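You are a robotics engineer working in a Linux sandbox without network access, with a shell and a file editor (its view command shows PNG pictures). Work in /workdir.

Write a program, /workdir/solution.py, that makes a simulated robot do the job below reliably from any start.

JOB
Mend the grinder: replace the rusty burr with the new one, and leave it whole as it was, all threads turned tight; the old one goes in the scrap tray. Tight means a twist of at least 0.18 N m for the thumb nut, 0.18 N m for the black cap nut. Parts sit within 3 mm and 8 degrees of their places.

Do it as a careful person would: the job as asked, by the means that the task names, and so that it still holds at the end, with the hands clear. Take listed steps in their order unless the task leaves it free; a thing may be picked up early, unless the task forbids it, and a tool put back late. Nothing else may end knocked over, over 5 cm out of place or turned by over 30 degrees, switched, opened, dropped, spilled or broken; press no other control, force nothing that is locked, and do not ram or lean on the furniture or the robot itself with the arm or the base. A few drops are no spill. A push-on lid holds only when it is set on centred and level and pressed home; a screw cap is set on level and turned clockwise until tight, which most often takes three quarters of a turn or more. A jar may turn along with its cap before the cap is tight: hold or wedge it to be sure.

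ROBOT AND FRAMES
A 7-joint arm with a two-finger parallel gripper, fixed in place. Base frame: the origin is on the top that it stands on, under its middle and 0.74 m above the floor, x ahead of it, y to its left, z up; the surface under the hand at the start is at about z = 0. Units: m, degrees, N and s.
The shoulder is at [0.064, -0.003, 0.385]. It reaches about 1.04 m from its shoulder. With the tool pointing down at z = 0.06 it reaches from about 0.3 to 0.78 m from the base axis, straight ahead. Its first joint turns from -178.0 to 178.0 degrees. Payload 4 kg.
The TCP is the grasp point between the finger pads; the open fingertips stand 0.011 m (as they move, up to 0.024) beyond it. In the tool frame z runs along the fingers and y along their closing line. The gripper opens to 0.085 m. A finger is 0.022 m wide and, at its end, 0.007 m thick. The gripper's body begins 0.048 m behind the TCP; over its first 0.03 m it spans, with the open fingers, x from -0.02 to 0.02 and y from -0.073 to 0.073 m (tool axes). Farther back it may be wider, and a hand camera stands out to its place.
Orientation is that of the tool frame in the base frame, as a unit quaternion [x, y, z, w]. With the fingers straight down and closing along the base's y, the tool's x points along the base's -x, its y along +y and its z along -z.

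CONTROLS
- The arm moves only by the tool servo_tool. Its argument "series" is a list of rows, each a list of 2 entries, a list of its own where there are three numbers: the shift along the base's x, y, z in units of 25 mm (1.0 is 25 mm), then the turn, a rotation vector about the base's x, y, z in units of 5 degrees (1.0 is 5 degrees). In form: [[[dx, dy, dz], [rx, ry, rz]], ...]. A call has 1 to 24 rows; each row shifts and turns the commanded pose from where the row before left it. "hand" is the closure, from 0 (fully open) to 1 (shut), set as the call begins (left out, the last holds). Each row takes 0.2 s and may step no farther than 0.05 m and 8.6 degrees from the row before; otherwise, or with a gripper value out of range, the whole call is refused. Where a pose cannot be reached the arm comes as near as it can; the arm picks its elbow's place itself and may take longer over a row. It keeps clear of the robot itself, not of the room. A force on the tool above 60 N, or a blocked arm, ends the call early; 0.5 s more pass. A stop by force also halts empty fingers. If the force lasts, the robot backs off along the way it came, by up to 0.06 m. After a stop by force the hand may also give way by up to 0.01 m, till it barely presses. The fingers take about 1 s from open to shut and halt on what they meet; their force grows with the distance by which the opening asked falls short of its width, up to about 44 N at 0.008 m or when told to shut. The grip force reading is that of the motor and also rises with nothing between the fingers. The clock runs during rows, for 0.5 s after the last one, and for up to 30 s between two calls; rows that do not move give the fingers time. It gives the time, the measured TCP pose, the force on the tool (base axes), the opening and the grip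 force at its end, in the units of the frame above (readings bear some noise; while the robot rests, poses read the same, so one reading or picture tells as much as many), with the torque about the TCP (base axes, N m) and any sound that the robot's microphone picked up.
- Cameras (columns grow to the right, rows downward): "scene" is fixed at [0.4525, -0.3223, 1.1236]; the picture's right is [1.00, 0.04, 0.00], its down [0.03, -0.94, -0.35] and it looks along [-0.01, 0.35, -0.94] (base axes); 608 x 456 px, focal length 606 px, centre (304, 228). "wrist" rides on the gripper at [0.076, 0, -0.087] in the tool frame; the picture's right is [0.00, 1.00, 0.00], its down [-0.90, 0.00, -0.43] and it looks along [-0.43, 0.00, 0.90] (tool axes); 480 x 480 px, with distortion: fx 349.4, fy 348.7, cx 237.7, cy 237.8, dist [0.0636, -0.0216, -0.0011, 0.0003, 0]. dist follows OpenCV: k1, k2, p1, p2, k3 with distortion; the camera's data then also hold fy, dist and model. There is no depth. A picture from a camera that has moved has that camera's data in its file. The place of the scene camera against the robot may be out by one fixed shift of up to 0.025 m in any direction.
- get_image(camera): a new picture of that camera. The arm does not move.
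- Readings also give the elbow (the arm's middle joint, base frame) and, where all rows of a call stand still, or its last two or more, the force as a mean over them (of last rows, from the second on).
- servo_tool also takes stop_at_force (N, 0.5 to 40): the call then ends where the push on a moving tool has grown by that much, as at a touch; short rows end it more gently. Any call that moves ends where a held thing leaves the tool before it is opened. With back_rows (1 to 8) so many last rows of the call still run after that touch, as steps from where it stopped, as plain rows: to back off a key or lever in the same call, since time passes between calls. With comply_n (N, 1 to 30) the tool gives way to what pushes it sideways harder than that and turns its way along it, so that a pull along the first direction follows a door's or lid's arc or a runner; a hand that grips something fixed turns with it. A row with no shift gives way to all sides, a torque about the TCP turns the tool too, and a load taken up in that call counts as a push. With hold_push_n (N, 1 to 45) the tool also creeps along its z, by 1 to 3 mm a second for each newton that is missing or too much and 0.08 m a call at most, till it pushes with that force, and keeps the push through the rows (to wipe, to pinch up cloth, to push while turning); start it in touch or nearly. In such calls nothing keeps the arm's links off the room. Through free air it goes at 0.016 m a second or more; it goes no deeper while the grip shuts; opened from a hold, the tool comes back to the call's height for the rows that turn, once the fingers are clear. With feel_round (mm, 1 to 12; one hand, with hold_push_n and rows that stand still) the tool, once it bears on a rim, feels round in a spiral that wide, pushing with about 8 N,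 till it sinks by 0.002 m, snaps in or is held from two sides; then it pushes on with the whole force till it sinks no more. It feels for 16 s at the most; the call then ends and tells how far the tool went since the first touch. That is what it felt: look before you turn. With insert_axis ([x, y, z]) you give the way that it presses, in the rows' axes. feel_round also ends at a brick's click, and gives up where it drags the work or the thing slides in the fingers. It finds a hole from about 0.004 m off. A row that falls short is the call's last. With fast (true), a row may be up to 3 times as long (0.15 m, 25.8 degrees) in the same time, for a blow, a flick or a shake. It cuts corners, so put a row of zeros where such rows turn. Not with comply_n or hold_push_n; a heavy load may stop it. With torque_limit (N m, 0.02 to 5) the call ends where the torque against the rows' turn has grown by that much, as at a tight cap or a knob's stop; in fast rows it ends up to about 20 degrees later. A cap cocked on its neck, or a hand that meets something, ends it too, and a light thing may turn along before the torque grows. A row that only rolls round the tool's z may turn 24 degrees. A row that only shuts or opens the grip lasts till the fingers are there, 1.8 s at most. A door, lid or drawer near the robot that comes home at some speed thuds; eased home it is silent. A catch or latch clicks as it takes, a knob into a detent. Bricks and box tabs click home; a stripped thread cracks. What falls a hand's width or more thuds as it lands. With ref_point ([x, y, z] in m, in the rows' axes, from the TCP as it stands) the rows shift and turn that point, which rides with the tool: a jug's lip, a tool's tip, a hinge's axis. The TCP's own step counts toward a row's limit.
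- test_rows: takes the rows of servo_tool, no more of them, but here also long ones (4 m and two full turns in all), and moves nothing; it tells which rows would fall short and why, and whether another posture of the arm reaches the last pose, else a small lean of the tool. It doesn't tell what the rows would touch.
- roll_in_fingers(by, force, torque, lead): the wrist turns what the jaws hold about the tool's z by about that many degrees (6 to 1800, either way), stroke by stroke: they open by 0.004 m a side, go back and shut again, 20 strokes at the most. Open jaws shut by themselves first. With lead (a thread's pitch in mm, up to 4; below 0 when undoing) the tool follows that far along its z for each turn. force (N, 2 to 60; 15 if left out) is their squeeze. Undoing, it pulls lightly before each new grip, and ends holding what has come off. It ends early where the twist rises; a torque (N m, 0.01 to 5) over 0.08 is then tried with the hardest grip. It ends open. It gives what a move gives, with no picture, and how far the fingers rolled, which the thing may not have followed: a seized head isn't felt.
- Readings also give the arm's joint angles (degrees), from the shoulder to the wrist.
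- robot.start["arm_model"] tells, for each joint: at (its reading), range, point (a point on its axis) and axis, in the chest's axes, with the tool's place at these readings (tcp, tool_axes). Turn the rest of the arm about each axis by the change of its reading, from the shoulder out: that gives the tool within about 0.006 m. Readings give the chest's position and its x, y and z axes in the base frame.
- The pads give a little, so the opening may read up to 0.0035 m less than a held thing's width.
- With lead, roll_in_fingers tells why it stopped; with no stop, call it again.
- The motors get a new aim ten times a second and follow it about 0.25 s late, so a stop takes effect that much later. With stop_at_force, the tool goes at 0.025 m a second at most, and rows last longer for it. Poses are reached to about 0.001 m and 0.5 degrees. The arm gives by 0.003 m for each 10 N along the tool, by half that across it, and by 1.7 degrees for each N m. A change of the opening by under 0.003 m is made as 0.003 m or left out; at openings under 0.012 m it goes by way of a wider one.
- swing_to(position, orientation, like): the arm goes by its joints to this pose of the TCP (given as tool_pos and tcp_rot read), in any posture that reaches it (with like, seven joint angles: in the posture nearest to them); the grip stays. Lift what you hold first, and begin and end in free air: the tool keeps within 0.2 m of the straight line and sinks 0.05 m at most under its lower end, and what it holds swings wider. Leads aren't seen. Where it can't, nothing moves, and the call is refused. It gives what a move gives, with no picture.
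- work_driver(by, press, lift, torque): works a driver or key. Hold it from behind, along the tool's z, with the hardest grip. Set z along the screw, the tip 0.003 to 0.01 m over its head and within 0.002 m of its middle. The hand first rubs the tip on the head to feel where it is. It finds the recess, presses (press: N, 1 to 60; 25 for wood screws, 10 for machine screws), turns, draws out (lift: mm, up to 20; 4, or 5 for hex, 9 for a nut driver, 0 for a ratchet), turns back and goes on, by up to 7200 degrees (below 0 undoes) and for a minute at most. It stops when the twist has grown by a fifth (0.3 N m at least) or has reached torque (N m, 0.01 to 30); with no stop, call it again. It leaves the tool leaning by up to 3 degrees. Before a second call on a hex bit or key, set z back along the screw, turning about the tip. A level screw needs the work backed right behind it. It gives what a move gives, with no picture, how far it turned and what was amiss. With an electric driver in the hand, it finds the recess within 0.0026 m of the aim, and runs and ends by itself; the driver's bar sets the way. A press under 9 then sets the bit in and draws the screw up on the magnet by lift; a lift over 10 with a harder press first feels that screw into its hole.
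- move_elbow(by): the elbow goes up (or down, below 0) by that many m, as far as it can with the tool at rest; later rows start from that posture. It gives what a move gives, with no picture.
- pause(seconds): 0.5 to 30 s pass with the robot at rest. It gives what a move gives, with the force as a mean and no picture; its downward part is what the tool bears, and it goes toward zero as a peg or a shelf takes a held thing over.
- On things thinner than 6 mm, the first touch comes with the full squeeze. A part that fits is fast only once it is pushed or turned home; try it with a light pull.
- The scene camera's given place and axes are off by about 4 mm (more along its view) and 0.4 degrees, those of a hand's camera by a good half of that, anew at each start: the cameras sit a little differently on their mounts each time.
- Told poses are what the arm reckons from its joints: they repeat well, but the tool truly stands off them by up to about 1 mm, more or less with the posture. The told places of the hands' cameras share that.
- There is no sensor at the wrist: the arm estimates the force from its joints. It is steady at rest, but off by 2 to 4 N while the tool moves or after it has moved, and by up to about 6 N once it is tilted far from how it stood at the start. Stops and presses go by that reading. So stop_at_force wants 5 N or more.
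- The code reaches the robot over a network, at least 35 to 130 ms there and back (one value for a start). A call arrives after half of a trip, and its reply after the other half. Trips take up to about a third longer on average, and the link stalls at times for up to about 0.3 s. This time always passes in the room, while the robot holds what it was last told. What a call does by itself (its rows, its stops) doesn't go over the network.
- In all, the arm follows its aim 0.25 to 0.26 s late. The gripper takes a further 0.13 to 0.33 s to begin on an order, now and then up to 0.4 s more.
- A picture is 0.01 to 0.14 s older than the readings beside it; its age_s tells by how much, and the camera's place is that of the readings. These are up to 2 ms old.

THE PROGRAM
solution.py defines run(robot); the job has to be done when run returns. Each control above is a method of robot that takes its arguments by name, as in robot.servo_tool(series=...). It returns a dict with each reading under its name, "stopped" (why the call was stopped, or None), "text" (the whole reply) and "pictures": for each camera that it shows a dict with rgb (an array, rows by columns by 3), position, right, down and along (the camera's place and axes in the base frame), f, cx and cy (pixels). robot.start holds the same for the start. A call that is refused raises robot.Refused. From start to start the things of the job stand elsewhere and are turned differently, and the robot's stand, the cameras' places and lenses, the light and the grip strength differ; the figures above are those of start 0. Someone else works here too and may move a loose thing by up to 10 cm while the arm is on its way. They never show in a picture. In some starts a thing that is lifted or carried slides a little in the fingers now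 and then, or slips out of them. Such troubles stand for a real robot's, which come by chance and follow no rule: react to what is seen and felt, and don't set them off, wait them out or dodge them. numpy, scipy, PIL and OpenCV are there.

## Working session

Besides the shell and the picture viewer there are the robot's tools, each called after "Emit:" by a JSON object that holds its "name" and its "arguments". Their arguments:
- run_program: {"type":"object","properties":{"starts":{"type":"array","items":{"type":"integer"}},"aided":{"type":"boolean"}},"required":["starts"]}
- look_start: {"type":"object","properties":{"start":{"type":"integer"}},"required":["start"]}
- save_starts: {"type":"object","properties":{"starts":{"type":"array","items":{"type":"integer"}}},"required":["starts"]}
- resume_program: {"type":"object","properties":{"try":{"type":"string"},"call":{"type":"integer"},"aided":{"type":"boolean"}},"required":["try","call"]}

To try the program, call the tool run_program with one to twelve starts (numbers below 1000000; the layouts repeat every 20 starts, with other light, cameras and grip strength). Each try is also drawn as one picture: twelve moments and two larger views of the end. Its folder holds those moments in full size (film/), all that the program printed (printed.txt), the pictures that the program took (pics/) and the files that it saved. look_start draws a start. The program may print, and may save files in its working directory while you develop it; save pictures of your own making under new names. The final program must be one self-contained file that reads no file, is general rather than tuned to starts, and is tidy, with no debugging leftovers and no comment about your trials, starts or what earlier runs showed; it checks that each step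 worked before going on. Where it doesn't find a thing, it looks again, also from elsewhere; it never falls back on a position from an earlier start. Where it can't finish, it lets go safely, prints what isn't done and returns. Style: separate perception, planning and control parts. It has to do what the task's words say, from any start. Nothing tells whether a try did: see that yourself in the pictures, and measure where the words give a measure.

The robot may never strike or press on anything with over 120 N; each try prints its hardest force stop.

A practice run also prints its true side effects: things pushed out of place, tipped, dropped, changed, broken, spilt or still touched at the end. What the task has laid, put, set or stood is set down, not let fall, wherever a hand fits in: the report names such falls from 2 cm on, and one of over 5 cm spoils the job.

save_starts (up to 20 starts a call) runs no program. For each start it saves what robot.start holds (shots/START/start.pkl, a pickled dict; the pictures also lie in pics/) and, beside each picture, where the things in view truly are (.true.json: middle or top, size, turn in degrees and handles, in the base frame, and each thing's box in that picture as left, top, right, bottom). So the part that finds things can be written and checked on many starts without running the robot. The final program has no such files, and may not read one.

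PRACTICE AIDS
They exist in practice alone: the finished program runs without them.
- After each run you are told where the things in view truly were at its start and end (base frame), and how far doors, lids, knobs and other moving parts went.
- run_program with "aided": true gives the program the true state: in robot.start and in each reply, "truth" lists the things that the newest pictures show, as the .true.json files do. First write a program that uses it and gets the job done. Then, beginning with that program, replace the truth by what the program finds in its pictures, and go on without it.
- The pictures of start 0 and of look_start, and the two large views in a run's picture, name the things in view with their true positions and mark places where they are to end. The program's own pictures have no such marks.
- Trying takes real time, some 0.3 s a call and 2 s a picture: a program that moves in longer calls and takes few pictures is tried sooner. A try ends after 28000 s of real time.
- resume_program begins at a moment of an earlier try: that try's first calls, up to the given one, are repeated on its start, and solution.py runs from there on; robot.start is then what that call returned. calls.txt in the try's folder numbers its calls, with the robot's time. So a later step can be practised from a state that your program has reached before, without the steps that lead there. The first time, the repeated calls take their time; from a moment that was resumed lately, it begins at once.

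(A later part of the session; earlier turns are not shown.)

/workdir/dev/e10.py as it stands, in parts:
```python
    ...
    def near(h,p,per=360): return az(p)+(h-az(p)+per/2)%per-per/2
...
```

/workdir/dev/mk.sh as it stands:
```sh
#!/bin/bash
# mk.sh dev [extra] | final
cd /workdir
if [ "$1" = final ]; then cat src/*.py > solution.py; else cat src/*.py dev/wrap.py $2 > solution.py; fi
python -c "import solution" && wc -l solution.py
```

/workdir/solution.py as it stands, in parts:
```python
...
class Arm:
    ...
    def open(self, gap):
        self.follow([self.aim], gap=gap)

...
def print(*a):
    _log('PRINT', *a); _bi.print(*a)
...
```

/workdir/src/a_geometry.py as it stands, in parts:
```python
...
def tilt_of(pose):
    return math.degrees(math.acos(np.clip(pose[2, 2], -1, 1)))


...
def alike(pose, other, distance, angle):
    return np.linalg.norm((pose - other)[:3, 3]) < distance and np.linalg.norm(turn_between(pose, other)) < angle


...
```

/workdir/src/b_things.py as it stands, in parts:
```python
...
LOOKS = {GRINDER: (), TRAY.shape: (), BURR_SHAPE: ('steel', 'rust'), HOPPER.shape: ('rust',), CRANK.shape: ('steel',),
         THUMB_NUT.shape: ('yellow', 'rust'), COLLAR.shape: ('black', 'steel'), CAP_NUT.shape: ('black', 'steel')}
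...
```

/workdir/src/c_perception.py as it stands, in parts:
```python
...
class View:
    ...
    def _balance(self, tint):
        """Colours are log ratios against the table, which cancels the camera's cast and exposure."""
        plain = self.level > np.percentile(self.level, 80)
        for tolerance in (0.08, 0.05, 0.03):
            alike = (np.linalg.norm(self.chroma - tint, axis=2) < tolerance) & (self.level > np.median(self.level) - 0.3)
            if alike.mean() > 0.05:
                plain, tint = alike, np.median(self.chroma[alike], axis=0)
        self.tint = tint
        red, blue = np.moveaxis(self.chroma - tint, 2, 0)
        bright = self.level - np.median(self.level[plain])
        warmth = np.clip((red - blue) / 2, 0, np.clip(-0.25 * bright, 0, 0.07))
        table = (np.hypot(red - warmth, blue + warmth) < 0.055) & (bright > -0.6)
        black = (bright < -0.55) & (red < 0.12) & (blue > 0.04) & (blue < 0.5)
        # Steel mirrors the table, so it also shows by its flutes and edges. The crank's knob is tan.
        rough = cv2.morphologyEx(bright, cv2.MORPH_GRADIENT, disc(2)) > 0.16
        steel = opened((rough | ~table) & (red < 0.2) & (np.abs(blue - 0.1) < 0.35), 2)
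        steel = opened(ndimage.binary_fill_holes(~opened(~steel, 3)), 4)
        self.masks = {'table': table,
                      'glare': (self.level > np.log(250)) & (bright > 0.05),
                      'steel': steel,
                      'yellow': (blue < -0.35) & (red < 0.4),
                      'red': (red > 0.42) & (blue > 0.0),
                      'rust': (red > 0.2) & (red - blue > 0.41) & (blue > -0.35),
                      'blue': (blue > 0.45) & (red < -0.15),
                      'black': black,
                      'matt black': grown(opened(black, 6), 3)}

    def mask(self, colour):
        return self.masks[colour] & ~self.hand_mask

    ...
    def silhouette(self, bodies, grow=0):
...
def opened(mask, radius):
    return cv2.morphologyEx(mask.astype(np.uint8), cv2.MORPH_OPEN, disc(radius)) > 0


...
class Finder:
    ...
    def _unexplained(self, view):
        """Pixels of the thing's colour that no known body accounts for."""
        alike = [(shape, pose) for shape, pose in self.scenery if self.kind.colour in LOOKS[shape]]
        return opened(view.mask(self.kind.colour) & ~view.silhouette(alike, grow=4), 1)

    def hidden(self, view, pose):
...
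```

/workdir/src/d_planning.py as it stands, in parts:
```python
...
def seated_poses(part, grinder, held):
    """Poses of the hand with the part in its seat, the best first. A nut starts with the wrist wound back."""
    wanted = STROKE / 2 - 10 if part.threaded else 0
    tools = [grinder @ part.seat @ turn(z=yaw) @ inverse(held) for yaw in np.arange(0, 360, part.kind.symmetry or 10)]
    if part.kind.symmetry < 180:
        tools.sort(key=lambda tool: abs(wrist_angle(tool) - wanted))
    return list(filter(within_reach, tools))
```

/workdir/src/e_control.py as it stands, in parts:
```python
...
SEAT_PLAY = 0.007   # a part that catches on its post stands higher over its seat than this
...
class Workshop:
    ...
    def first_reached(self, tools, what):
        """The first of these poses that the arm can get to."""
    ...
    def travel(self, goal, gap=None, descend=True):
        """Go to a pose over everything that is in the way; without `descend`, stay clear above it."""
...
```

```bash
cd /workdir; sed -n 340,700p src/e_control.py; cat dev/wrap.py dev/drop.py
```

```text
        if not self.on_post(thing):
            return False
        off, droops = self._from_seat(thing), thing.kind is CRANK
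        turned = abs(wrap(yaw_of(off), thing.kind.symmetry)) if thing.kind.symmetry else 0
        return off[2, 3] < (0.004 if thing.threaded else SEAT_PLAY) and tilt_of(off) < (18 if droops else 8) and turned < 9

    def on_grinder(self, thing):
        points = apply(inverse(self.grinder) @ thing.pose, thing.kind.shape.bulk)
        return bool(((np.abs(points[:, :2]) < BOARD_HALF).all(axis=1) & (points[:, 2] > BOARD_TOP - 0.005)).any())

    def in_tray(self, thing):
        centre = apply(inverse(self.tray.pose) @ thing.pose, thing.kind.shape.centre)
        return bool((np.abs(centre) < [0.055, 0.04, 0.032]).all())

    # Taking and setting down

    def pick(self, thing):
        """Take the thing from wherever it is; one that is on its thread is unscrewed."""
        if self.load is thing:
            return
        arm = self.arm
        if thing.pose is None:
            self.find(thing)
        if tilt_of(thing.pose) > 25 and not thing.kind.handle:
            self._push_upright(thing)
        grasp = self._choose_grasp(thing)
        self.travel(grasp.tool @ shift(z=-0.05), grasp.gap)
        self.confirm(thing, self.look())
        grasp = self._choose_grasp(thing)
        approach = grasp.tool @ shift(z=-0.04)
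        if np.linalg.norm(turn_between(arm.aim, approach)) > 20 or abs(grasp.gap - arm.gap) > 0.004:
            self.travel(approach, grasp.gap)
        planned = thing.pose
        try:
            if not (arm.move(approach) and arm.move(grasp.tool, force=8)):
                raise Trouble('the fingers met something before they were round it')
            view = self.look()
            self.confirm(thing, view, rigour=0.35)
            if np.linalg.norm((thing.pose - planned)[:2, 3]) > 0.004:
                raise Trouble('it has moved')
            arm.grip()
            if arm.gap < grasp.width - 0.008:
                thing.empty_places.append(thing.pose)
                raise Trouble('the fingers did not close on it')
        except Trouble:
            thing.pose = None
            thing.failed_grasps.append(grasp.tool)
            arm.open(grasp.gap)
            arm.move(approach, force=15)
            raise
        held = inverse(view.tool) @ thing.pose
        self.held = shift(y=-apply(held, grasp.handle)[1]) @ held
        thing.tight, thing.failed_grasps, thing.empty_places = False, [], []
        if thing.threaded and self.on_post(thing):
            self._unscrew(thing, grasp.gap)
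        self.load, self.grasp, thing.pose, arm.loaded = thing, grasp, None, True

    def _push_upright(self, thing):
        """The hopper on its side is too wide for the fingers; a push at its rim tips it back on to its plate."""
        way, tools = pushes_upright(thing, self.terrain(thing))
        self.travel(self.first_reached(tools, 'push it upright')[1], gap=0)
        self.arm.move(shift(*way) @ self.arm.aim, step=0.005, force=12)
        self.arm.rise(0.06)
        self.arm.open(0.045)
        self.find(thing)

    def _choose_grasp(self, thing):
        """The best grasp in reach. Where loose parts leave no room for any, the fingers may nudge them."""
        heading = heading_of(self.arm.aim)
        options = (grasps(thing, self.grinder, self.terrain(thing), heading)
                   or grasps(thing, self.grinder, Terrain(self.table, [(GRINDER, self.grinder)]), heading))
        return options[self.first_reached((grasp.tool for grasp in options), 'take it')[0]]

    def check_hold(self):
        """Look at the thing in the fingers and note its pose there. Returns how far it has slid."""
        view, shape, finder = self.look(), self.load.kind.shape, self.finder(self.load)
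        pads = view.tool @ shift(z=0.015)
        match = finder.either_way_up([view], finder.follow([view], view.tool @ self.held, IN_FINGERS, pads))
        if match.score < 0.75 * self.load.kind.sure:
            return math.inf
        before, self.held = self.held, inverse(view.tool) @ match.pose
        return np.linalg.norm(apply(self.held, shape.corners) - apply(before, shape.corners), axis=1).mean()

    def park(self):
        """Set what is held down on a free place of the table, upright if the grasp allows."""
        scene, terrain = self.overlook(), self.terrain()
        places = free_places(terrain, scene, self.arm.aim[:3, 3])
        tools = parking_poses(self.load, self.held, self.grasp, places, self.grinder, terrain)
        self.set_down(self.first_reached(tools, 'a free place')[1], 0.0)

    def set_down(self, tool, level):
        arm, thing = self.arm, self.load
        self.travel(shift(z=0.04) @ tool, descend=False)
        self.check_hold()
        pose = tool @ self.held
        if not self.grasp.regrasps and not level and tilt_of(pose) < 40:
            pose = tilted(pose, thing.kind.shape.centre, 0)
        tool = resting(thing.kind.shape, pose, level) @ inverse(self.held)
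        arm.move(placed_at(tool, [*tool[:2, 3], arm.aim[2, 3]]))
        if arm.move(shift(z=0.008) @ tool, force=8) and arm.rise(-0.022, step=0.001, force=6):
            raise Trouble('it touched nothing when it was lowered')
        self.let_go(resting(thing.kind.shape, arm.aim @ self.held, level))

    def let_go(self, pose):
        """Open the fingers, draw back and see that the thing stays in that pose, or how it has settled."""
        arm, thing = self.arm, self.load
        self.load, thing.pose, thing.last = None, pose, pose
        arm.open(self.grasp.gap)
        arm.move(arm.aim @ shift(z=-0.05), step=0.01)
        if self.grasp.regrasps:
            self.find(thing)
        else:
            self.confirm(thing, self.look())

    # Threads and posts

    def _unscrew(self, nut, gap):
        """Turn anticlockwise, stroke by stroke, till the nut follows a light pull."""
        arm, upright = self.arm, self.arm.aim
        rise = STROKE / 360 * THREAD_PITCH
        for stroke in range(MOST_STROKES):
            start = shift(z=stroke * rise) @ upright @ turn(z=wrist_angle(upright) + STROKE / 2)
            self._wind_to(start, gap)
            low = arm.height
            poses = [start] + arm.rolling(start, STROKE)
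            if not arm.follow(poses + [shift(z=rise + PULL) @ poses[-1]] * 3, gap=0) or arm.gap < 0.008:
                break
            if arm.height - low > rise + PULL / 2:
                if arm.rise(0.008, step=0.002, force=8):
                    return
        nut.pose = None
        arm.open(gap)
        arm.rise(0.04)
        raise Trouble('it does not come off its thread')

    def _wind_to(self, start, gap):
        """With open fingers, go to the pose at which the next stroke starts."""
        arm = self.arm
        level = start @ turn(z=wrist_angle(start) - wrist_angle(arm.aim))
        if not arm.follow([arm.aim, level] + arm.rolling(level, wrist_angle(start) - wrist_angle(level)), gap):
            raise Trouble('the open fingers caught on something')

    def line_up(self, part):
        """Hold the part just above its post. Returns the hand's pose with the part in its seat."""
        arm = self.arm
        post = STUD_TOP if part.kind is THUMB_NUT else SPINDLE_TOP
        above = shift(z=post + 0.005 - part.seat[2, 3])
        _, hover = self.first_reached((above @ tool for tool in seated_poses(part, self.grinder, self.held)), 'its seat')
        self.travel(hover, descend=False)
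        slid = self.check_hold()
        crooked = tilt_of(tool_pose([0, 0, 0], 0) @ self.held)
        if slid > 0.003 or crooked > 8:
            raise Trouble('it has slid in the fingers')
        foot = apply(above @ self.grinder @ part.seat, [0, 0, 0])
        for _ in range(3):
            tool = min(seated_poses(part, self.grinder, self.held),
                       key=lambda tool: abs(wrap(heading_of(tool) - heading_of(arm.aim))))
            if crooked < 4 or part.threaded:
                tool = tool_pose([0, 0, 0], heading_of(tool))
            hover = shift(*(foot - apply(tool @ self.held, [0, 0, 0]))) @ tool
            if np.linalg.norm((hover - arm.aim)[:3, 3] * [1, 1, 0.2]) < 0.0005:
                break
            arm.move(hover, step=0.005, force=8)
            self.look()
        return inverse(above) @ placed_at(arm.aim, [*arm.aim[:2, 3], hover[2, 3]])

    def slide_on(self, part, seated):
        """Lower the part down its post; where it catches, feel for the way on."""
        arm, above = self.arm, self.arm.aim
        for attempt in range(5):
            arm.move(placed_at(arm.aim, [*arm.aim[:2, 3], seated[2, 3] - SEAT_PLAY]), step=0.002, force=6)
            if arm.height < seated[2, 3] + SEAT_PLAY:
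                return
            if attempt % 2 and part.kind.symmetry:
                poses = [arm.aim @ turn(z=angle) for angle in (0, 2, 4, 6, 4, 2, 0, -2, -4, -6, -4, -2, 0)]
                arm.follow(poses, hold_push_n=6)
            else:
                arm.follow([arm.aim] * 2, hold_push_n=8, feel_round=3)
        arm.move(placed_at(arm.aim, [*arm.aim[:2, 3], above[2, 3]]), force=20)
        raise Trouble('it does not go down to its seat')

    def screw_on(self, nut, seated):
        """Start the nut on its thread and turn it clockwise till it is tight.

        The torque reading is noisy, so the nut has to refuse three strokes in a row.
        """
        arm, gap = self.arm, self.grasp.gap
        self._start_thread(seated)
        upright = placed_at(tool_pose([0, 0, 0], heading_of(arm.aim)),
                            [*apply(self.grinder, nut.seat[:3, 3])[:2], arm.aim[2, 3]])
        start = upright @ turn(z=wrist_angle(upright) - STROKE / 2)
        self.load, nut.last = None, self.grinder @ nut.seat
        refusals = 0
        for _ in range(MOST_STROKES):
            self._wind_to(start, gap)
            stopped = not arm.follow([start] + arm.rolling(start, -STROKE), gap=0, torque_limit=TIGHT)
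            if arm.gap < 0.008:
                raise Trouble('it has fallen off its thread')
            turned = (wrist_angle(start) - wrist_angle(arm.aim) + 20) % 360 - 20
            refusals = refusals + 1 if stopped and turned < 45 else 0
            nut.tight = refusals == 3
            if nut.tight:
                break
            start = shift(z=-min(turned / 360 * THREAD_PITCH, max(0.0, start[2, 3] - seated[2, 3]))) @ start
        self.load = nut

    def _start_thread(self, seated):
        """Press the nut on its post and turn it, till it holds against a light pull."""
        arm, above = self.arm, self.arm.aim
        for attempt in range(5):
            arm.move(placed_at(arm.aim, [*arm.aim[:2, 3], seated[2, 3]]), step=0.001, force=6)
            if attempt > 1:
                arm.follow([arm.aim] * 2, hold_push_n=8, feel_round=3)
            if arm.height < seated[2, 3] + 0.0015:
                break
            pressed = shift(z=-0.002) @ arm.aim
            arm.follow([pressed] + arm.rolling(pressed, STROKE / 2 - wrist_angle(pressed)))
            arm.follow(arm.rolling(arm.aim, -STROKE), torque_limit=TIGHT)
            low = placed_at(arm.aim, [*arm.aim[:2, 3], arm.height])
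            arm.follow([shift(z=PULL) @ low] * 3)
            if arm.height - low[2, 3] < PULL / 2:
                arm.move(low)
                return
        arm.move(placed_at(arm.aim, [*arm.aim[:2, 3], above[2, 3]]), force=20)
        raise Trouble('it does not take the thread')

    def recover(self):
        """After trouble: set the load down for a fresh look, or let what has fallen come to rest."""
        arm, thing = self.arm, self.load
        if thing and arm.loaded and arm.gap > 0.006:
            self.park()
            thing.pose = None
        else:
            if thing:
                self.load, thing.last = None, arm.aim @ self.held
            arm.open(max(arm.gap, 0.045))
            self.robot.pause(seconds=2)
        if arm.flipped:
            self._unwind()


class Repair:
    """The job: take the grinder apart, change the burr and put it together again."""

    def __init__(self, robot):
        self.shop = shop = Workshop(robot)
        *outer, rusty = shop.parts
        self.steps = ([('find the grinder, the tray and the new burr', shop.survey)]
                      + [(f'take off the {part.name}', partial(self.take_off, part)) for part in outer]
                      + [('put the rusty burr in the scrap tray', partial(self.scrap, rusty))]
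                      + [(f'fit the {part.name}', partial(self.fit, part)) for part in [shop.new_burr] + outer[::-1]]
                      + [('check the grinder and draw the hand clear', partial(self.check, outer))])

    def run(self):
        for number, (name, step) in enumerate(self.steps):
            try:
                self._persist(name, step)
            except Stuck as reason:
                print(f'Stopped: {reason}. Not done: ' + '; '.join(name for name, _ in self.steps[number:]) + '.')
                self._withdraw()
                return
        print('Done: the burr is changed, the threads are tight and the old burr is in the tray.')

    def _persist(self, name, step):
        for attempt in range(MOST_TRIES):
            try:
                if attempt:
                    self.shop.recover()
                return step()
            except (Trouble, self.shop.robot.Refused) as trouble:
                print(f'Trouble while trying to {name}: {trouble}.')
        raise Stuck(f'could not {name}')

    def _withdraw(self):
        shop, arm = self.shop, self.shop.arm
        with contextlib.suppress(Trouble, Stuck, shop.robot.Refused):
            if shop.load:
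                shop.park()
        with contextlib.suppress(Trouble, shop.robot.Refused):
            if arm.loaded:
                arm.rise(-arm.height, step=0.004, force=6)
            arm.open(max(arm.gap, 0.045))
            arm.rise(max(0.0, 0.33 - arm.height), force=20)

    def take_off(self, part):
        shop = self.shop
        if shop.load is not part and part.pose is None:
            shop.find(part)
        if shop.load is part or shop.on_grinder(part):
            shop.pick(part)
            shop.park()

    def scrap(self, burr):
        shop, tray = self.shop, self.shop.tray
        if shop.load is not burr and burr.pose is None:
            shop.find(burr)
        if shop.load is burr or not shop.in_tray(burr):
            shop.pick(burr)
            self._see_tray()
            tools = tray_poses(burr.kind.shape, shop.held, shop.grasp.gap, tray.pose, shop.terrain())
            shop.set_down(shop.first_reached(tools, 'the tray')[1], TRAY_FLOOR)
        self._see_tray()
        if not shop.in_tray(burr):
            raise Trouble('it is not in the tray')

    def _see_tray(self):
        shop, tray = self.shop, self.shop.tray
        if tray.pose is not None:
            view = shop.look_from(tray.pose[:3, 3], 0.16, 0)
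            with contextlib.suppress(Trouble):
                return shop.confirm(tray, view)
        shop.find(tray)

    def fit(self, part):
        shop = self.shop
        if shop.load is not part and part.pose is None:
            shop.find(part)
        if shop.seated(part) and (part.tight or not part.threaded):
            return
        shop.pick(part)
        for _ in range(4):
            if shop.grasp.regrasps:
                shop.park()
                shop.pick(part)
        if shop.grasp.regrasps:
            raise Trouble('it could not be stood upright')
        seated = shop.line_up(part)
        (shop.screw_on if part.threaded else shop.slide_on)(part, seated)
        shop.let_go(shop.grinder @ part.seat)
        if not shop.seated(part):
            raise Trouble('it is not in its seat')

    def check(self, parts):
        shop = self.shop
        views = [shop.look_from(shop.grinder[:3, 3], 0.24, wrist) for wrist in (-120, 0, 120)]
        shop.travel(viewpoint(shop.grinder[:3, 3], 0.33, 0), gap=FULL_GAP)
        for part in parts:
            seat, finder = shop.grinder @ part.seat, shop.finder(part)
            match = best(finder.refine(views, seat @ turn(z=yaw), ON_POST, seat) for yaw in (-4, 0, 4))
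            shop.note(part, match.pose)
            if match.score < part.kind.sure / 2 or not shop.seated(part) or (part.threaded and not part.tight):
                raise Stuck(f'the {part.name} is not tight in its seat')


def run(robot):
    Repair(robot).run()


# ---- development wrapper ----
import pickle as _pickle, traceback as _tb, time as _time, builtins as _bi, functools as _ft, copy as _copy
_LOG = None
_DEPTH = [0]
_STATE = dict(n=0, t=0.0, truth=[], shop=None)
def _log(*a):
    if _LOG:
        _LOG.write(f"{_STATE['n']:4d} {_STATE['t']:6.1f} " + '  ' * _DEPTH[0] + ' '.join(str(x) for x in a) + '\n'); _LOG.flush()
def print(*a):
    _log('PRINT', *a); _bi.print(*a)
def _r(v, k=1, s=1e3): return str(np.round(np.asarray(v, float) * s, k).tolist()).replace(' ', '')
_NAMES = {NEW_BURR: 'new burr', RUSTY_BURR: 'rusty burr', HOPPER: 'grinder hopper', THUMB_NUT: 'thumb nut', COLLAR: 'black collar',
          CRANK: 'grinder crank', CAP_NUT: 'black cap nut', TRAY: 'bmill scrap'}
def _err(kind, pose):
    if pose is None: return 'None'
    c = apply(pose, kind.shape.centre)
    out = f'at {_r(c, 0)} yaw {yaw_of(pose):.0f} tilt {tilt_of(pose):.1f}'
    T = [t for t in _STATE['truth'] if t['name'] == _NAMES[kind]]
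    if T:
        pos = lambda t: np.array(t['centre']) if 'centre' in t else np.array(t['top']) + [0, 0, 0.011]
        t = min(T, key=lambda t: np.linalg.norm(pos(t) - c))
        dy = wrap(yaw_of(pose) - t['yaw'] + (90 if kind in (CRANK, HOPPER) else 0), kind.symmetry) if kind.symmetry else 0
        out += f" ERR {_r(c - pos(t))} dyaw {dy:.1f} truetilt {t.get('tilt')}"
    return out
class _Proxy:
    def __init__(s, robot):
        s._r = robot; s.Refused = robot.Refused; s.start = robot.start; s.rec = [('start', {}, s._pack(robot.start))]
    @staticmethod
    def _pack(r):
        r = dict(r)
        r['pictures'] = {k: dict(p, rgb=cv2.imencode('.png', p['rgb'])[1]) for k, p in (r.get('pictures') or {}).items()}
        return r
    def __getattr__(s, name):
        f = getattr(s._r, name)
        def call(**k):
            _STATE['n'] += 1
            try: r = f(**k)
            except s.Refused as e:
                s.rec.append((name, k, str(e))); _log('.', name, 'REFUSED', str(e)[:300]); raise
            s.rec.append((name, k, s._pack(r)))
            _STATE['t'] = r.get('time', _STATE['t'])
            if name == 'get_image': _STATE['truth'] = r.get('truth') or []; _log('. pic', k['camera'])
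            elif name == 'test_rows':
                if 'every row' not in r['text']: _log('. test', r['text'][:200].replace('\n', '|'))
            else:
                o = {a: (round(b, 2) if isinstance(b, float) else b) for a, b in k.items() if a not in ('series', 'position', 'orientation', 'like')}
                R = np.eye(4); R[:3, :3] = Rotation.from_quat(r['tcp_rot']).as_matrix(); J = r['joint angles']
                tot = np.sum(k['series'], axis=0) if 'series' in k else np.zeros((2, 3))
                _log('.', name[:5], len(k.get('series', [])), f"d{_r(tot[0], 1, 25)} r{_r(tot[1], 0, 5)}", o or '', f"-> p{_r(r['tool_pos'])} h{heading_of(R):.0f} F{_r(r['contact_force'], 1, 1)} Tz{r['wrist_torque'][2]} g{r['finger_gap'] * 1e3:.1f} J{J[2]:.0f},{J[4]:.0f},{J[5]:.0f},{J[6]:.0f}",
                     ('STOP ' + str(r['stopped'])[:70]) if r['stopped'] else '', 'OUTOFREACH' if 'out of reach' in r['text'] else '',
                     *[l[:150] for l in r['text'].split('\n') if l.startswith(('sound', 'felt', 'feel', 'heard')) or 'microphone' in l])
            return r
        return call
def _trace(cls, name, after=None):
    f = getattr(cls, name)
    @_ft.wraps(f)
    def g(self, *a, **k):
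        _log(name.upper(), *[x.name for x in a if isinstance(x, Thing)])
        _DEPTH[0] += 1
        try:
            r = f(self, *a, **k)
            if after: _log('=', after(self, r, *a))
            return r
        finally: _DEPTH[0] -= 1
    setattr(cls, name, g)
def _quiet(cls, name, after):
    f = getattr(cls, name)
    @_ft.wraps(f)
    def g(self, *a, **k):
        outer = not _STATE.get('busy'); _STATE['busy'] = True; t0 = _time.process_time()
        try: r = f(self, *a, **k)
        finally:
            if outer: _STATE['busy'] = False
        if outer: _log('~', name, after(self, r, *a), f'({_time.process_time() - t0:.1f}s)')
        return r
    setattr(cls, name, g)
def _held(s):
    out = f'held {_r(s.held[:3, 3])} crook {tilt_of(tool_pose([0, 0, 0], 0) @ s.held):.1f}'
    return out
def _gerr(s):
    T = [t for t in _STATE['truth0'] if t['name'] == 'grinder hopper']
    out = f'grinder {_r(s.grinder[:3, 3])} yaw {yaw_of(s.grinder):.1f} camerr {_r(s.wrist_error[:3, 3])} scene {_r(s.scene_error[:3, 3])}'
    return out + (f" ERR {_r(s.grinder[:2, 3] - T[0]['centre'][:2])} {wrap(yaw_of(s.grinder) - T[0]['yaw']):.1f}" if T else '')
def _install():
    for n in ('find', '_inspect', 'park', 'set_down', 'let_go', '_unscrew', 'slide_on', 'screw_on', '_start_thread', 'recover', 'line_up', '_push_upright', '_unwind'):
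        if hasattr(Workshop, n): _trace(Workshop, n)
    _trace(Workshop, 'survey', lambda s, r: _gerr(s))
    _trace(Workshop, 'pick', lambda s, r, t: _held(s) + f' regrasps {s.grasp.regrasps} next {s.grasp.next_pitch:.0f}')
    _trace(Workshop, 'check_hold', lambda s, r: _held(s) + f' slid {r * 1e3:.1f}')
    for n in ('take_off', 'scrap', 'fit', 'check'): _trace(Repair, n)
    for n in ('identify', 'track', 'follow', 'refine', 'either_way_up'):
        _quiet(Finder, n, lambda s, r, *a: f'{_NAMES[s.kind]} {r.score:.2f} ' + _err(s.kind, r.pose))
    _quiet(Finder, 'candidates', lambda s, r, *a: _NAMES[s.kind] + ' ' + '; '.join(f'{m.score:.2f} ' + _r(m.pose[:3, 3], 0) for m in ranked(r)[:4]))
    global measure_grinder
    _mg = measure_grinder
    def measure_grinder(*a):
        r = _mg(*a); _log('~ measure_grinder', round(r[0].score, 2)); return r
_real_run = run
def run(robot):
    global _LOG
    _LOG = open('log.txt', 'w'); _install()
    _STATE['truth0'] = robot.start.get('truth') or []
    p = _Proxy(robot)
    try: _real_run(p)
    except Exception:
        _log(_tb.format_exc()); _bi.print('CRASH', _tb.format_exc()[-600:])
    _log('END cpu', round(_time.process_time()))
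    _pickle.dump(p.rec, open('calls.pkl', 'wb'))


# ---- fault injection: let go of the load at a random row ----
_CHANCE, _SKIP = 0.3, ()
_plain_install = _install
def _install():
    _plain_install()
    st = dict(rows=None, done=set(), rng=None, phase='')
    pick, follow = Workshop.pick, Arm.follow
    def my_pick(self, thing):
        if st['rng'] is None: st['rng'] = np.random.default_rng(int(self.robot.start['pictures']['scene']['rgb'].sum()))
        fresh = self.load is not thing
        pick(self, thing)
        key = (thing.name, self.new_burr.pose is not None and self.seated(self.new_burr))
        if fresh:
            st['rows'] = None
            if key not in st['done'] and thing.name not in _SKIP and st['rng'].random() < _CHANCE:
                st['rows'] = st['rng'].uniform(0.02, 0.26)
            st['done'].add(key)
    def my_follow(self, poses, gap=None, **options):
        if self.loaded and st['rows'] is not None and gap is None and 'hold_push_n' not in options:
            way = np.cumsum([np.linalg.norm((b - a)[:3, 3]) for a, b in zip([self.aim] + poses, poses)])
            if way[-1] > st['rows']:
                k = int(np.searchsorted(way, st['rows'])); st['rows'] = None
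                if not follow(self, poses[:k + 1], **options): return False
                _log('INJECTED DROP')
                follow(self, [self.aim], gap=self.gap + 0.014); follow(self, [self.aim], gap=0)
                if self.gap < 0.006: raise Trouble('it slipped out of the fingers')
                self.loaded = True
                return follow(self, poses[k + 1:], **options) if poses[k + 1:] else True
            st['rows'] -= way[-1]
        if 'torque_limit' in options or gap is not None and self.loaded: st['rows'] = None
        return follow(self, poses, gap, **options)
    Workshop.pick, Arm.follow = my_pick, my_follow
```

```bash
cd /workdir; awk 'length>120 {print FILENAME":"FNR": "length}' src/*.py; python -m pyflakes --version 2>/dev/null; dev/mk.sh final; python - <<'E'
import ast,re
src=open('solution.py').read()
t=ast.parse(src)
names=set()
for n in ast.walk(t):
    if isinstance(n,(ast.FunctionDef,ast.ClassDef)): names.add(n.name)
    elif isinstance(n,ast.Name) and isinstance(n.ctx,ast.Store): names.add(n.id)
    elif isinstance(n,ast.Attribute) and isinstance(n.ctx,ast.Store): names.add(n.attr)
for n in sorted(names):
    if len(re.findall(r'\b'+re.escape(n)+r'\b',src))<2: print('unused',n)
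E
```

```text
src/c_perception.py:55: 121
src/e_control.py:344: 123
src/e_control.py:487: 121
1728 solution.py
```

```bash
cd /workdir; cp -r src /tmp/src_032pre; python - <<'E'
import re
p='src/c_perception.py'; s=open(p).read()
s=s.replace("""            alike = (np.linalg.norm(self.chroma - tint, axis=2) < tolerance) & (self.level > np.median(self.level) - 0.3)
            if alike.mean() > 0.05:
                plain, tint = alike, np.median(self.chroma[alike], axis=0)
""","""            near = (np.linalg.norm(self.chroma - tint, axis=2) < tolerance) & (self.level > np.median(self.level) - 0.3)
            if near.mean() > 0.05:
                plain, tint = near, np.median(self.chroma[near], axis=0)
""")
s=s.replace("""        alike = [(shape, pose) for shape, pose in self.scenery if self.kind.colour in LOOKS[shape]]
        return opened(view.mask(self.kind.colour) & ~view.silhouette(alike, grow=4), 1)
""","""        similar = [(shape, pose) for shape, pose in self.scenery if self.kind.colour in LOOKS[shape]]
        return opened(view.mask(self.kind.colour) & ~view.silhouette(similar, grow=4), 1)
""")
open(p,'w').write(s)
p='src/e_control.py'; s=open(p).read()
s=s.replace("""        return off[2, 3] < (0.004 if thing.threaded else SEAT_PLAY) and tilt_of(off) < (18 if droops else 8) and turned < 9
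""","""        down = off[2, 3] < (0.004 if thing.threaded else SEAT_PLAY)
        return down and tilt_of(off) < (18 if droops else 8) and turned < 9
""")
s=s.replace("""        _, hover = self.first_reached((above @ tool for tool in seated_poses(part, self.grinder, self.held)), 'its seat')
        self.travel(hover, descend=False)
""","""        tools = [above @ tool for tool in seated_poses(part, self.grinder, self.held)]
        self.travel(self.first_reached(tools, 'its seat')[1], descend=False)
""")
open(p,'w').write(s)
E
awk 'length>120 {print FILENAME":"FNR": "length}' src/*.py; dev/mk.sh dev dev/drop.py
```

```text
1873 solution.py
```

Emit:
{"name": "run_program", "arguments": {"starts": [40,55,46,41,48,50], "aided": true}}

```text
start 40: the program ran to its end; ended at 1169 s after 509 calls; force stops 0; side effects: none; picture: runs/032_start40/film.png
truly, at the start (base frame, m): new burr middle [0.732, 0.013, 0.018], turned -91.0 degrees; grinder hopper middle [0.45, 0.16, 0.1], turned 0.0 degrees; black collar middle [0.45, 0.16, 0.137], turned 0.0 degrees; grinder crank middle [0.45, 0.204, 0.168], turned 90.0 degrees; thumb nut middle [0.365, 0.16, 0.087], turned 0.0 degrees; thumb nut middle [0.535, 0.16, 0.087], turned 0.0 degrees; black cap nut middle [0.45, 0.16, 0.167], turned 0.0 degrees; rusty burr middle [0.45, 0.16, 0.088], turned 0.0 degrees; bmill scrap top [0.8, 0.16, 0.004], turned 0.0 degrees
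truly, at the end (base frame, m): new burr middle [0.451, 0.16, 0.088], turned -90.0 degrees; grinder hopper middle [0.45, 0.16, 0.1], turned 0.0 degrees; black collar middle [0.45, 0.159, 0.137], turned 131.0 degrees; grinder crank middle [0.453, 0.203, 0.168], turned 86.0 degrees; thumb nut middle [0.365, 0.16, 0.087], turned -23.0 degrees; thumb nut middle [0.535, 0.16, 0.087], turned -51.0 degrees; black cap nut middle [0.45, 0.16, 0.167], turned -34.0 degrees; rusty burr middle [0.771, 0.143, 0.022], turned -17.0 degrees; bmill scrap top [0.801, 0.16, 0.004], turned 0.0 degrees; leaflet middle [0.151, 0.381, 0.133], turned -10.0 degrees
Trouble while trying to take off the collar: it slipped out of the fingers.
Trouble while trying to take off the right thumb nut: it slipped out of the fingers.
Trouble while trying to fit the hopper: it is not where it was expected.
Trouble while trying to fit the left thumb nut: it slipped out of the fingers.
Trouble while trying to fit the collar: it slipped out of the fingers.
Done: the burr is changed, the threads are tight and the old burr is in the tray.

start 55: the program ran to its end; ended at 1402 s after 651 calls; force stops 0; side effects: none; picture: runs/032_start55/film.png
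truly, at the start (base frame, m): new burr middle [0.309, -0.274, 0.018], turned 93.0 degrees; grinder hopper middle [0.24, -0.5, 0.1], turned 90.0 degrees; black collar middle [0.24, -0.5, 0.137], turned 90.0 degrees; grinder crank middle [0.196, -0.5, 0.168], turned 180.0 degrees; thumb nut middle [0.24, -0.585, 0.087], turned 90.0 degrees; thumb nut middle [0.24, -0.415, 0.087], turned 90.0 degrees; black cap nut middle [0.24, -0.5, 0.167], turned 90.0 degrees; rusty burr middle [0.24, -0.5, 0.088], turned 90.0 degrees; bmill scrap top [0.24, -0.15, 0.004], turned 90.0 degrees; scrap tray middle [0.24, -0.15, 0.015], turned 90.0 degrees
truly, at the end (base frame, m): new burr middle [0.24, -0.5, 0.088], turned 90.0 degrees; grinder hopper middle [0.24, -0.501, 0.1], turned 90.0 degrees; black collar middle [0.24, -0.501, 0.137], turned -145.0 degrees; grinder crank middle [0.196, -0.498, 0.168], turned 177.0 degrees; thumb nut middle [0.24, -0.585, 0.087], turned -48.0 degrees; thumb nut middle [0.24, -0.415, 0.087], turned -82.0 degrees; black cap nut middle [0.24, -0.5, 0.167], turned -86.0 degrees; rusty burr middle [0.255, -0.165, 0.022], turned 109.0 degrees; bmill scrap top [0.24, -0.15, 0.004], turned 90.0 degrees; leaflet middle [-0.02, -0.738, 0.133], turned 84.0 degrees
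Trouble while trying to take off the crank: it slipped out of the fingers.
Trouble while trying to put the rusty burr in the scrap tray: the hand was held back as it rose.
Trouble while trying to fit the hopper: it slipped out of the fingers.
Trouble while trying to fit the hopper: it has slid in the fingers.
Trouble while trying to fit the right thumb nut: it slipped out of the fingers.
Trouble while trying to fit the left thumb nut: it slipped out of the fingers.
Trouble while trying to fit the left thumb nut: the fingers met something before they were round it.
Trouble while trying to fit the collar: it is not where it was expected.
Trouble while trying to fit the crank: it slipped out of the fingers.
Trouble while trying to fit the cap nut: it is not where it was expected.
Done: the burr is changed, the threads are tight and the old burr is in the tray.

start 46: the program ran to its end; ended at 1785 s after 755 calls; force stops 0; side effects: none; picture: runs/032_start46/film.png
truly, at the start (base frame, m): new burr middle [0.576, -0.114, 0.018], turned 126.0 degrees; grinder hopper middle [0.55, 0.06, 0.1], turned 0.0 degrees; black collar middle [0.55, 0.06, 0.137], turned 0.0 degrees; grinder crank middle [0.55, 0.104, 0.168], turned 90.0 degrees; thumb nut middle [0.465, 0.06, 0.087], turned 0.0 degrees; thumb nut middle [0.635, 0.06, 0.087], turned 0.0 degrees; black cap nut middle [0.55, 0.06, 0.167], turned 0.0 degrees; rusty burr middle [0.55, 0.06, 0.088], turned 0.0 degrees; bmill scrap top [0.758, 0.039, 0.004], turned 170.0 degrees
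truly, at the end (base frame, m): new burr middle [0.551, 0.06, 0.088], turned 180.0 degrees; grinder hopper middle [0.55, 0.059, 0.1], turned 0.0 degrees; black collar middle [0.55, 0.059, 0.137], turned -164.0 degrees; grinder crank middle [0.5, -0.091, 0.011], turned -18.0 degrees; thumb nut middle [0.465, 0.06, 0.087], turned 136.0 degrees; thumb nut middle [0.635, 0.06, 0.087], turned 176.0 degrees; black cap nut middle [0.519, -0.109, 0.011], turned 9.0 degrees; rusty burr middle [0.758, 0.039, 0.022], turned -11.0 degrees; bmill scrap top [0.758, 0.039, 0.004], turned 170.0 degrees
Trouble while trying to take off the crank: it slipped out of the fingers.
Trouble while trying to take off the collar: it slipped out of the fingers.
Trouble while trying to put the rusty burr in the scrap tray: the hand was held back as it rose.
Trouble while trying to fit the left thumb nut: it slipped out of the fingers.
Trouble while trying to fit the collar: it slipped out of the fingers.
Trouble while trying to fit the crank: the fingers did not close on it.
Trouble while trying to fit the crank: the fingers did not close on it.
Trouble while trying to fit the crank: it is not where it was expected.
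Trouble while trying to fit the crank: it is not where it was expected.
Trouble while trying to fit the crank: the fingers met something before they were round it.
Trouble while trying to fit the crank: it is not where it was expected.
Stopped: the crank was not found. Not done: fit the crank; fit the cap nut; check the grinder and draw the hand clear.

start 41: the program ran to its end; ended at 1348 s after 607 calls; force stops 0; side effects: none; picture: runs/032_start41/film.png
truly, at the start (base frame, m): new burr middle [0.395, 0.423, 0.018], turned -112.0 degrees; grinder hopper middle [0.5, 0.29, 0.1], turned -180.0 degrees; black collar middle [0.5, 0.29, 0.137], turned 180.0 degrees; grinder crank middle [0.5, 0.246, 0.168], turned -90.0 degrees; thumb nut middle [0.585, 0.29, 0.087], turned -180.0 degrees; thumb nut middle [0.415, 0.29, 0.087], turned -180.0 degrees; black cap nut middle [0.5, 0.29, 0.167], turned -180.0 degrees; rusty burr middle [0.5, 0.29, 0.088], turned -180.0 degrees; bmill scrap top [0.233, 0.404, 0.004], turned -108.0 degrees
truly, at the end (base frame, m): new burr middle [0.5, 0.29, 0.088], turned -90.0 degrees; grinder hopper middle [0.5, 0.29, 0.1], turned 180.0 degrees; black collar middle [0.5, 0.291, 0.137], turned 171.0 degrees; grinder crank middle [0.498, 0.246, 0.168], turned -94.0 degrees; thumb nut middle [0.585, 0.29, 0.087], turned 42.0 degrees; thumb nut middle [0.415, 0.29, 0.087], turned 22.0 degrees; black cap nut middle [0.5, 0.29, 0.167], turned -168.0 degrees; rusty burr middle [0.234, 0.405, 0.022], turned -159.0 degrees; bmill scrap top [0.233, 0.404, 0.004], turned -108.0 degrees; scrap tray middle [0.233, 0.404, 0.015], turned -108.0 degrees
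Trouble while trying to take off the crank: it slipped out of the fingers.
Trouble while trying to take off the hopper: it slipped out of the fingers.
Trouble while trying to fit the left thumb nut: it slipped out of the fingers.
Trouble while trying to fit the crank: it slipped out of the fingers.
Trouble while trying to fit the cap nut: it slipped out of the fingers.
Done: the burr is changed, the threads are tight and the old burr is in the tray.

start 48: the program ran to its end; ended at 1138 s after 493 calls; force stops 0; side effects: none; picture: runs/032_start48/film.png
truly, at the start (base frame, m): new burr middle [0.441, 0.04, 0.018], turned 136.0 degrees; grinder hopper middle [0.559, -0.148, 0.1], turned 135.0 degrees; black collar middle [0.559, -0.148, 0.137], turned 135.0 degrees; grinder crank middle [0.528, -0.179, 0.168], turned -135.0 degrees; thumb nut middle [0.619, -0.208, 0.087], turned 135.0 degrees; thumb nut middle [0.499, -0.088, 0.087], turned 135.0 degrees; black cap nut middle [0.559, -0.148, 0.167], turned 135.0 degrees; rusty burr middle [0.559, -0.148, 0.088], turned 135.0 degrees; bmill scrap top [0.311, 0.099, 0.004], turned 135.0 degrees; leaflet middle [0.426, -0.403, 0.133], turned 134.0 degrees
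truly, at the end (base frame, m): new burr middle [0.559, -0.148, 0.088], turned 135.0 degrees; grinder hopper middle [0.559, -0.148, 0.1], turned 136.0 degrees; black collar middle [0.56, -0.148, 0.137], turned 137.0 degrees; grinder crank middle [0.526, -0.177, 0.168], turned -138.0 degrees; thumb nut middle [0.619, -0.208, 0.087], turned -1.0 degrees; thumb nut middle [0.499, -0.088, 0.087], turned 4.0 degrees; black cap nut middle [0.559, -0.148, 0.167], turned -12.0 degrees; rusty burr middle [0.31, 0.097, 0.022], turned 172.0 degrees; bmill scrap top [0.311, 0.099, 0.004], turned 135.0 degrees; leaflet middle [0.426, -0.403, 0.133], turned 134.0 degrees
Trouble while trying to fit the cap nut: it slipped out of the fingers.
Trouble while trying to fit the cap nut: it is not where it was expected.
Done: the burr is changed, the threads are tight and the old burr is in the tray.

start 50: the program ran to its end; ended at 1323 s after 620 calls; force stops 0; side effects: none; picture: runs/032_start50/film.png
truly, at the start (base frame, m): new burr middle [0.617, 0.0, 0.018], turned -57.0 degrees; grinder hopper middle [0.45, 0.16, 0.1], turned 0.0 degrees; black collar middle [0.45, 0.16, 0.137], turned 0.0 degrees; grinder crank middle [0.45, 0.204, 0.168], turned 90.0 degrees; thumb nut middle [0.365, 0.16, 0.087], turned 0.0 degrees; thumb nut middle [0.535, 0.16, 0.087], turned 0.0 degrees; black cap nut middle [0.45, 0.16, 0.167], turned 0.0 degrees; rusty burr middle [0.45, 0.16, 0.088], turned 0.0 degrees; bmill scrap top [0.8, 0.16, 0.004], turned 0.0 degrees; leaflet middle [0.224, 0.39, 0.133], turned -3.0 degrees
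truly, at the end (base frame, m): new burr middle [0.451, 0.16, 0.088], turned -1.0 degrees; grinder hopper middle [0.451, 0.161, 0.1], turned 0.0 degrees; black collar middle [0.45, 0.159, 0.137], turned -136.0 degrees; grinder crank middle [0.454, 0.203, 0.168], turned 85.0 degrees; thumb nut middle [0.365, 0.16, 0.087], turned -4.0 degrees; thumb nut middle [0.535, 0.16, 0.087], turned -127.0 degrees; black cap nut middle [0.45, 0.16, 0.167], turned -133.0 degrees; rusty burr middle [0.801, 0.159, 0.022], turned 12.0 degrees; bmill scrap top [0.8, 0.16, 0.004], turned 0.0 degrees; leaflet middle [0.224, 0.39, 0.133], turned -3.0 degrees
Trouble while trying to take off the cap nut: it slipped out of the fingers.
Trouble while trying to take off the collar: it slipped out of the fingers.
Trouble while trying to take off the right thumb nut: it slipped out of the fingers.
Trouble while trying to fit the new burr: it slipped out of the fingers.
Trouble while trying to fit the new burr: the fingers did not close on it.
Trouble while trying to fit the hopper: it is not where it was expected.
Trouble while trying to fit the left thumb nut: it slipped out of the fingers.
Trouble while trying to fit the cap nut: it slipped out of the fingers.
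Done: the burr is changed, the threads are tight and the old burr is in the tray.
```

```bash
cd /workdir; cat dev/around.sh; grep -n "PRINT\|INJECT" runs/032_start46/log.txt; dev/around.sh 032_start46 "held back" 25 12 | cut -c1-230
```

```text
#!/bin/bash
# around.sh run pattern before after [nth]
n=$(grep -n "$2" /workdir/runs/$1/log.txt | sed -n "${5:-1}p" | cut -d: -f1)
sed -n "$((n-$3)),$((n+$4))p" /workdir/runs/$1/log.txt | grep -v "\. pic" | sed 's/  */ /g; s/\.0\([],]\)/\1/g; s/stop_at_force/saf/; s/ (0.0s)//; s/stopped in //' | cut -c1-${W:-185}
101:  72  188.8       INJECTED DROP
104:  74  191.8 PRINT Trouble while trying to take off the crank: it slipped out of the fingers.
159: 110  270.2       INJECTED DROP
162: 112  273.0 PRINT Trouble while trying to take off the collar: it slipped out of the fingers.
320: 228  575.8   INJECTED DROP
326: 233  582.3 PRINT Trouble while trying to put the rusty burr in the scrap tray: the hand was held back as it rose.
509: 365  859.2     INJECTED DROP
512: 367  861.8 PRINT Trouble while trying to fit the left thumb nut: it slipped out of the fingers.
636: 459 1055.6     INJECTED DROP
639: 461 1058.4 PRINT Trouble while trying to fit the collar: it slipped out of the fingers.
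698: 502 1112.4 PRINT Trouble while trying to fit the crank: the fingers did not close on it.
724: 520 1145.6 PRINT Trouble while trying to fit the crank: the fingers did not close on it.
750: 536 1188.9 PRINT Trouble while trying to fit the crank: it is not where it was expected.
799: 567 1272.1 PRINT Trouble while trying to fit the crank: it is not where it was expected.
860: 608 1371.4 PRINT Trouble while trying to fit the crank: the fingers met something before they were round it.
885: 625 1406.8 PRINT Trouble while trying to fit the crank: it is not where it was expected.
1075: 753 1782.0 PRINT Stopped: the crank was not found. Not done: fit the crank; fit the cap nut; check the grinder and draw the hand clear.
 214 557.2 . servo 6 d[0.1,-0.2,50] r[0,0,0] -> p[674.7,235.6,120.2] h-54 F[0.9,-0.6,-0.3] Tz-0.03 g33.6 J-5,5,64,-77 
 215 557.2 ~ track grinder hopper 0.57 at [676,237,30] yaw 36 tilt 0.2 ERR [0.5,0.5,-0] dyaw 0.0 truetilt 0
 215 557.2 SCRAP rusty burr
 215 557.2 PICK rusty burr
 217 561.2 . servo 14 d[-124.6,-175.9,93.8] r[-0,-0,8] {'hand': 0.53} -> p[550.2,60.1,213.9] h-46 F[3.2,-1.4,-0.5] Tz-0.2 g39.6 J-10,8,51,-59 
 218 563.8 . servo 4 d[0,0,-44.3] r[0,0,0] {'saf': 10} -> p[550.2,59.7,168.8] h-46 F[2.1,-0.9,-0.9] Tz0.12 g39.6 J-9,8,45,-59 
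 219 563.8 ~ follow rusty burr 0.42 at [551,60,88] yaw -0 tilt 0.0 ERR [0.5,0.4,-0.5] dyaw -0.2 truetilt 0
 221 565.3 . servo 3 d[0,0,34.4] r[0,0,0] -> p[549.8,59.7,203.1] h-46 F[0.5,-0.4,0.1] Tz-0.07 g39.6 J-9,8,49,-59 
 222 567.5 . servo 8 d[-0.1,0.3,-30] r[-0,-0,45] {'hand': 0.53} -> p[550.4,60.5,173.1] h0 F[2.6,-0.5,0.2] Tz0.04 g39.6 J-20,18,47,-22 
 223 568.8 . servo 2 d[0,0,-13.6] r[0,0,0] {'saf': 10} -> p[549.7,60.2,159.4] h0 F[1.9,-0.3,0.8] Tz0.11 g39.6 J-19,19,45,-23 
 224 569.8 . servo 2 d[0,0,0] r[0,0,0] -> p[549.8,60.3,159.8] h0 F[1.9,-0.3,0.8] Tz0.08 g39.6 J-19,19,45,-23 
 225 572.2 . servo 4 d[0,0,-40] r[0,0,0] {'saf': 8} -> p[550.1,59.7,119.7] h0 F[-0.2,-0.7,-0.8] Tz0.09 g39.6 J-18,21,40,-25 
 226 572.2 ~ follow rusty burr 0.45 at [551,61,88] yaw -1 tilt 0.1 ERR [0.6,0.6,-0] dyaw -1.0 truetilt 0
 227 573.7 . servo 1 d[0,0,0] r[0,0,0] {'hand': 1.0} -> p[550.1,59.7,119.7] h0 F[-0.2,-0.7,-0.8] Tz0.1 g24.8 J-18,21,40,-25 
 227 573.7 = held [0.2,0,49.8] crook 0.1 regrasps 0 next 0
 228 575.8 . servo 2 d[0,0,37] r[0,0,0] {'saf': 20} -> p[550.2,60.3,156.9] h0 F[0.8,-1.5,-3.8] Tz-0.04 g24.8 J-20,20,45,-23 
 228 575.8 INJECTED DROP
 229 577.0 . servo 1 d[0,0,0] r[0,0,0] {'hand': 0.54} -> p[550.2,60.3,156.9] h0 F[0.5,-1.1,-2.2] Tz-0.07 g39.2 J-20,20,45,-23 
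 230 578.5 . servo 1 d[0,0,0] r[0,0,0] {'hand': 1.0} -> p[550.2,59.9,156.7] h0 F[1.2,-2.6,-2] Tz-0.13 g8.0 J-20,20,45,-23 
 231 579.8 . servo 5 d[0,0,74] r[0,0,0] {'saf': 20} -> p[550.2,59.9,156.7] h0 F[0.9,-2,-2] Tz-0.25 g8.0 J-20,20,44,-23 STOP row 1: the force on the tool changed by as much as was aske 
 232 581.1 . servo 11 d[0,0,-37.2] r[0,0,0] {'saf': 10} -> p[550.2,59.9,156.7] h0 F[0.9,-1.5,-2] Tz-0.03 g8.0 J-19,19,44,-23 STOP row 3: the force on the tool changed by as much as was 
 233 582.3 . servo 1 d[0,0,0] r[0,0,0] {'hand': 0.53} -> p[550.2,59.9,156.7] h0 F[0.9,-1.1,-2] Tz-0.06 g39.6 J-19,19,44,-23 
 233 582.3 PRINT Trouble while trying to put the rusty burr in the scrap tray: the hand was held back as it rose.
 233 582.3 RECOVER
 234 583.6 . servo 1 d[0,0,0] r[0,0,0] {'hand': 0.47} -> p[550.2,59.9,156.7] h0 F[0.8,-1.1,-2] Tz-0.06 g44.8 J-19,19,44,-23 
 235 586.2 . pause 0 d[0,0,0] r[0,0,0] {'seconds': 2} -> p[550.2,59.9,156.7] h0 F[0.9,-1.1,-2] Tz-0.06 g44.8 J-19,19,44,-23 
 235 586.2 SCRAP rusty burr
 235 586.2 FIND rusty burr
 236 588.0 . servo 6 d[0,0,93.5] r[0,-0,0] -> p[549.8,59.6,250.6] h0 F[2.3,-0.4,-0.2] Tz-0.06 g44.8 J-22,15,58,-20 
 237 588.0 ~ candidates rusty burr 0.34 [566,60,136]; 0.07 [320,-233,22] (0.3s)
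 237 588.0 _INSPECT rusty burr
 238 590.8 . servo 9 d[15.4,0.2,-28.8] r[0,0,-48] -> p[565.5,59.6,221] h-48 F[-0.6,-1.2,-0.3] Tz0.2 g44.8 J-9,7,54,-61 
 240 594.8 . servo 16 d[0.2,-0,0.8] r[-0,-0,110] -> p[565.6,60.2,222.6] h62 F[2,0,-0.7] Tz-0.01 g44.8 J-38,30,59,32 
```

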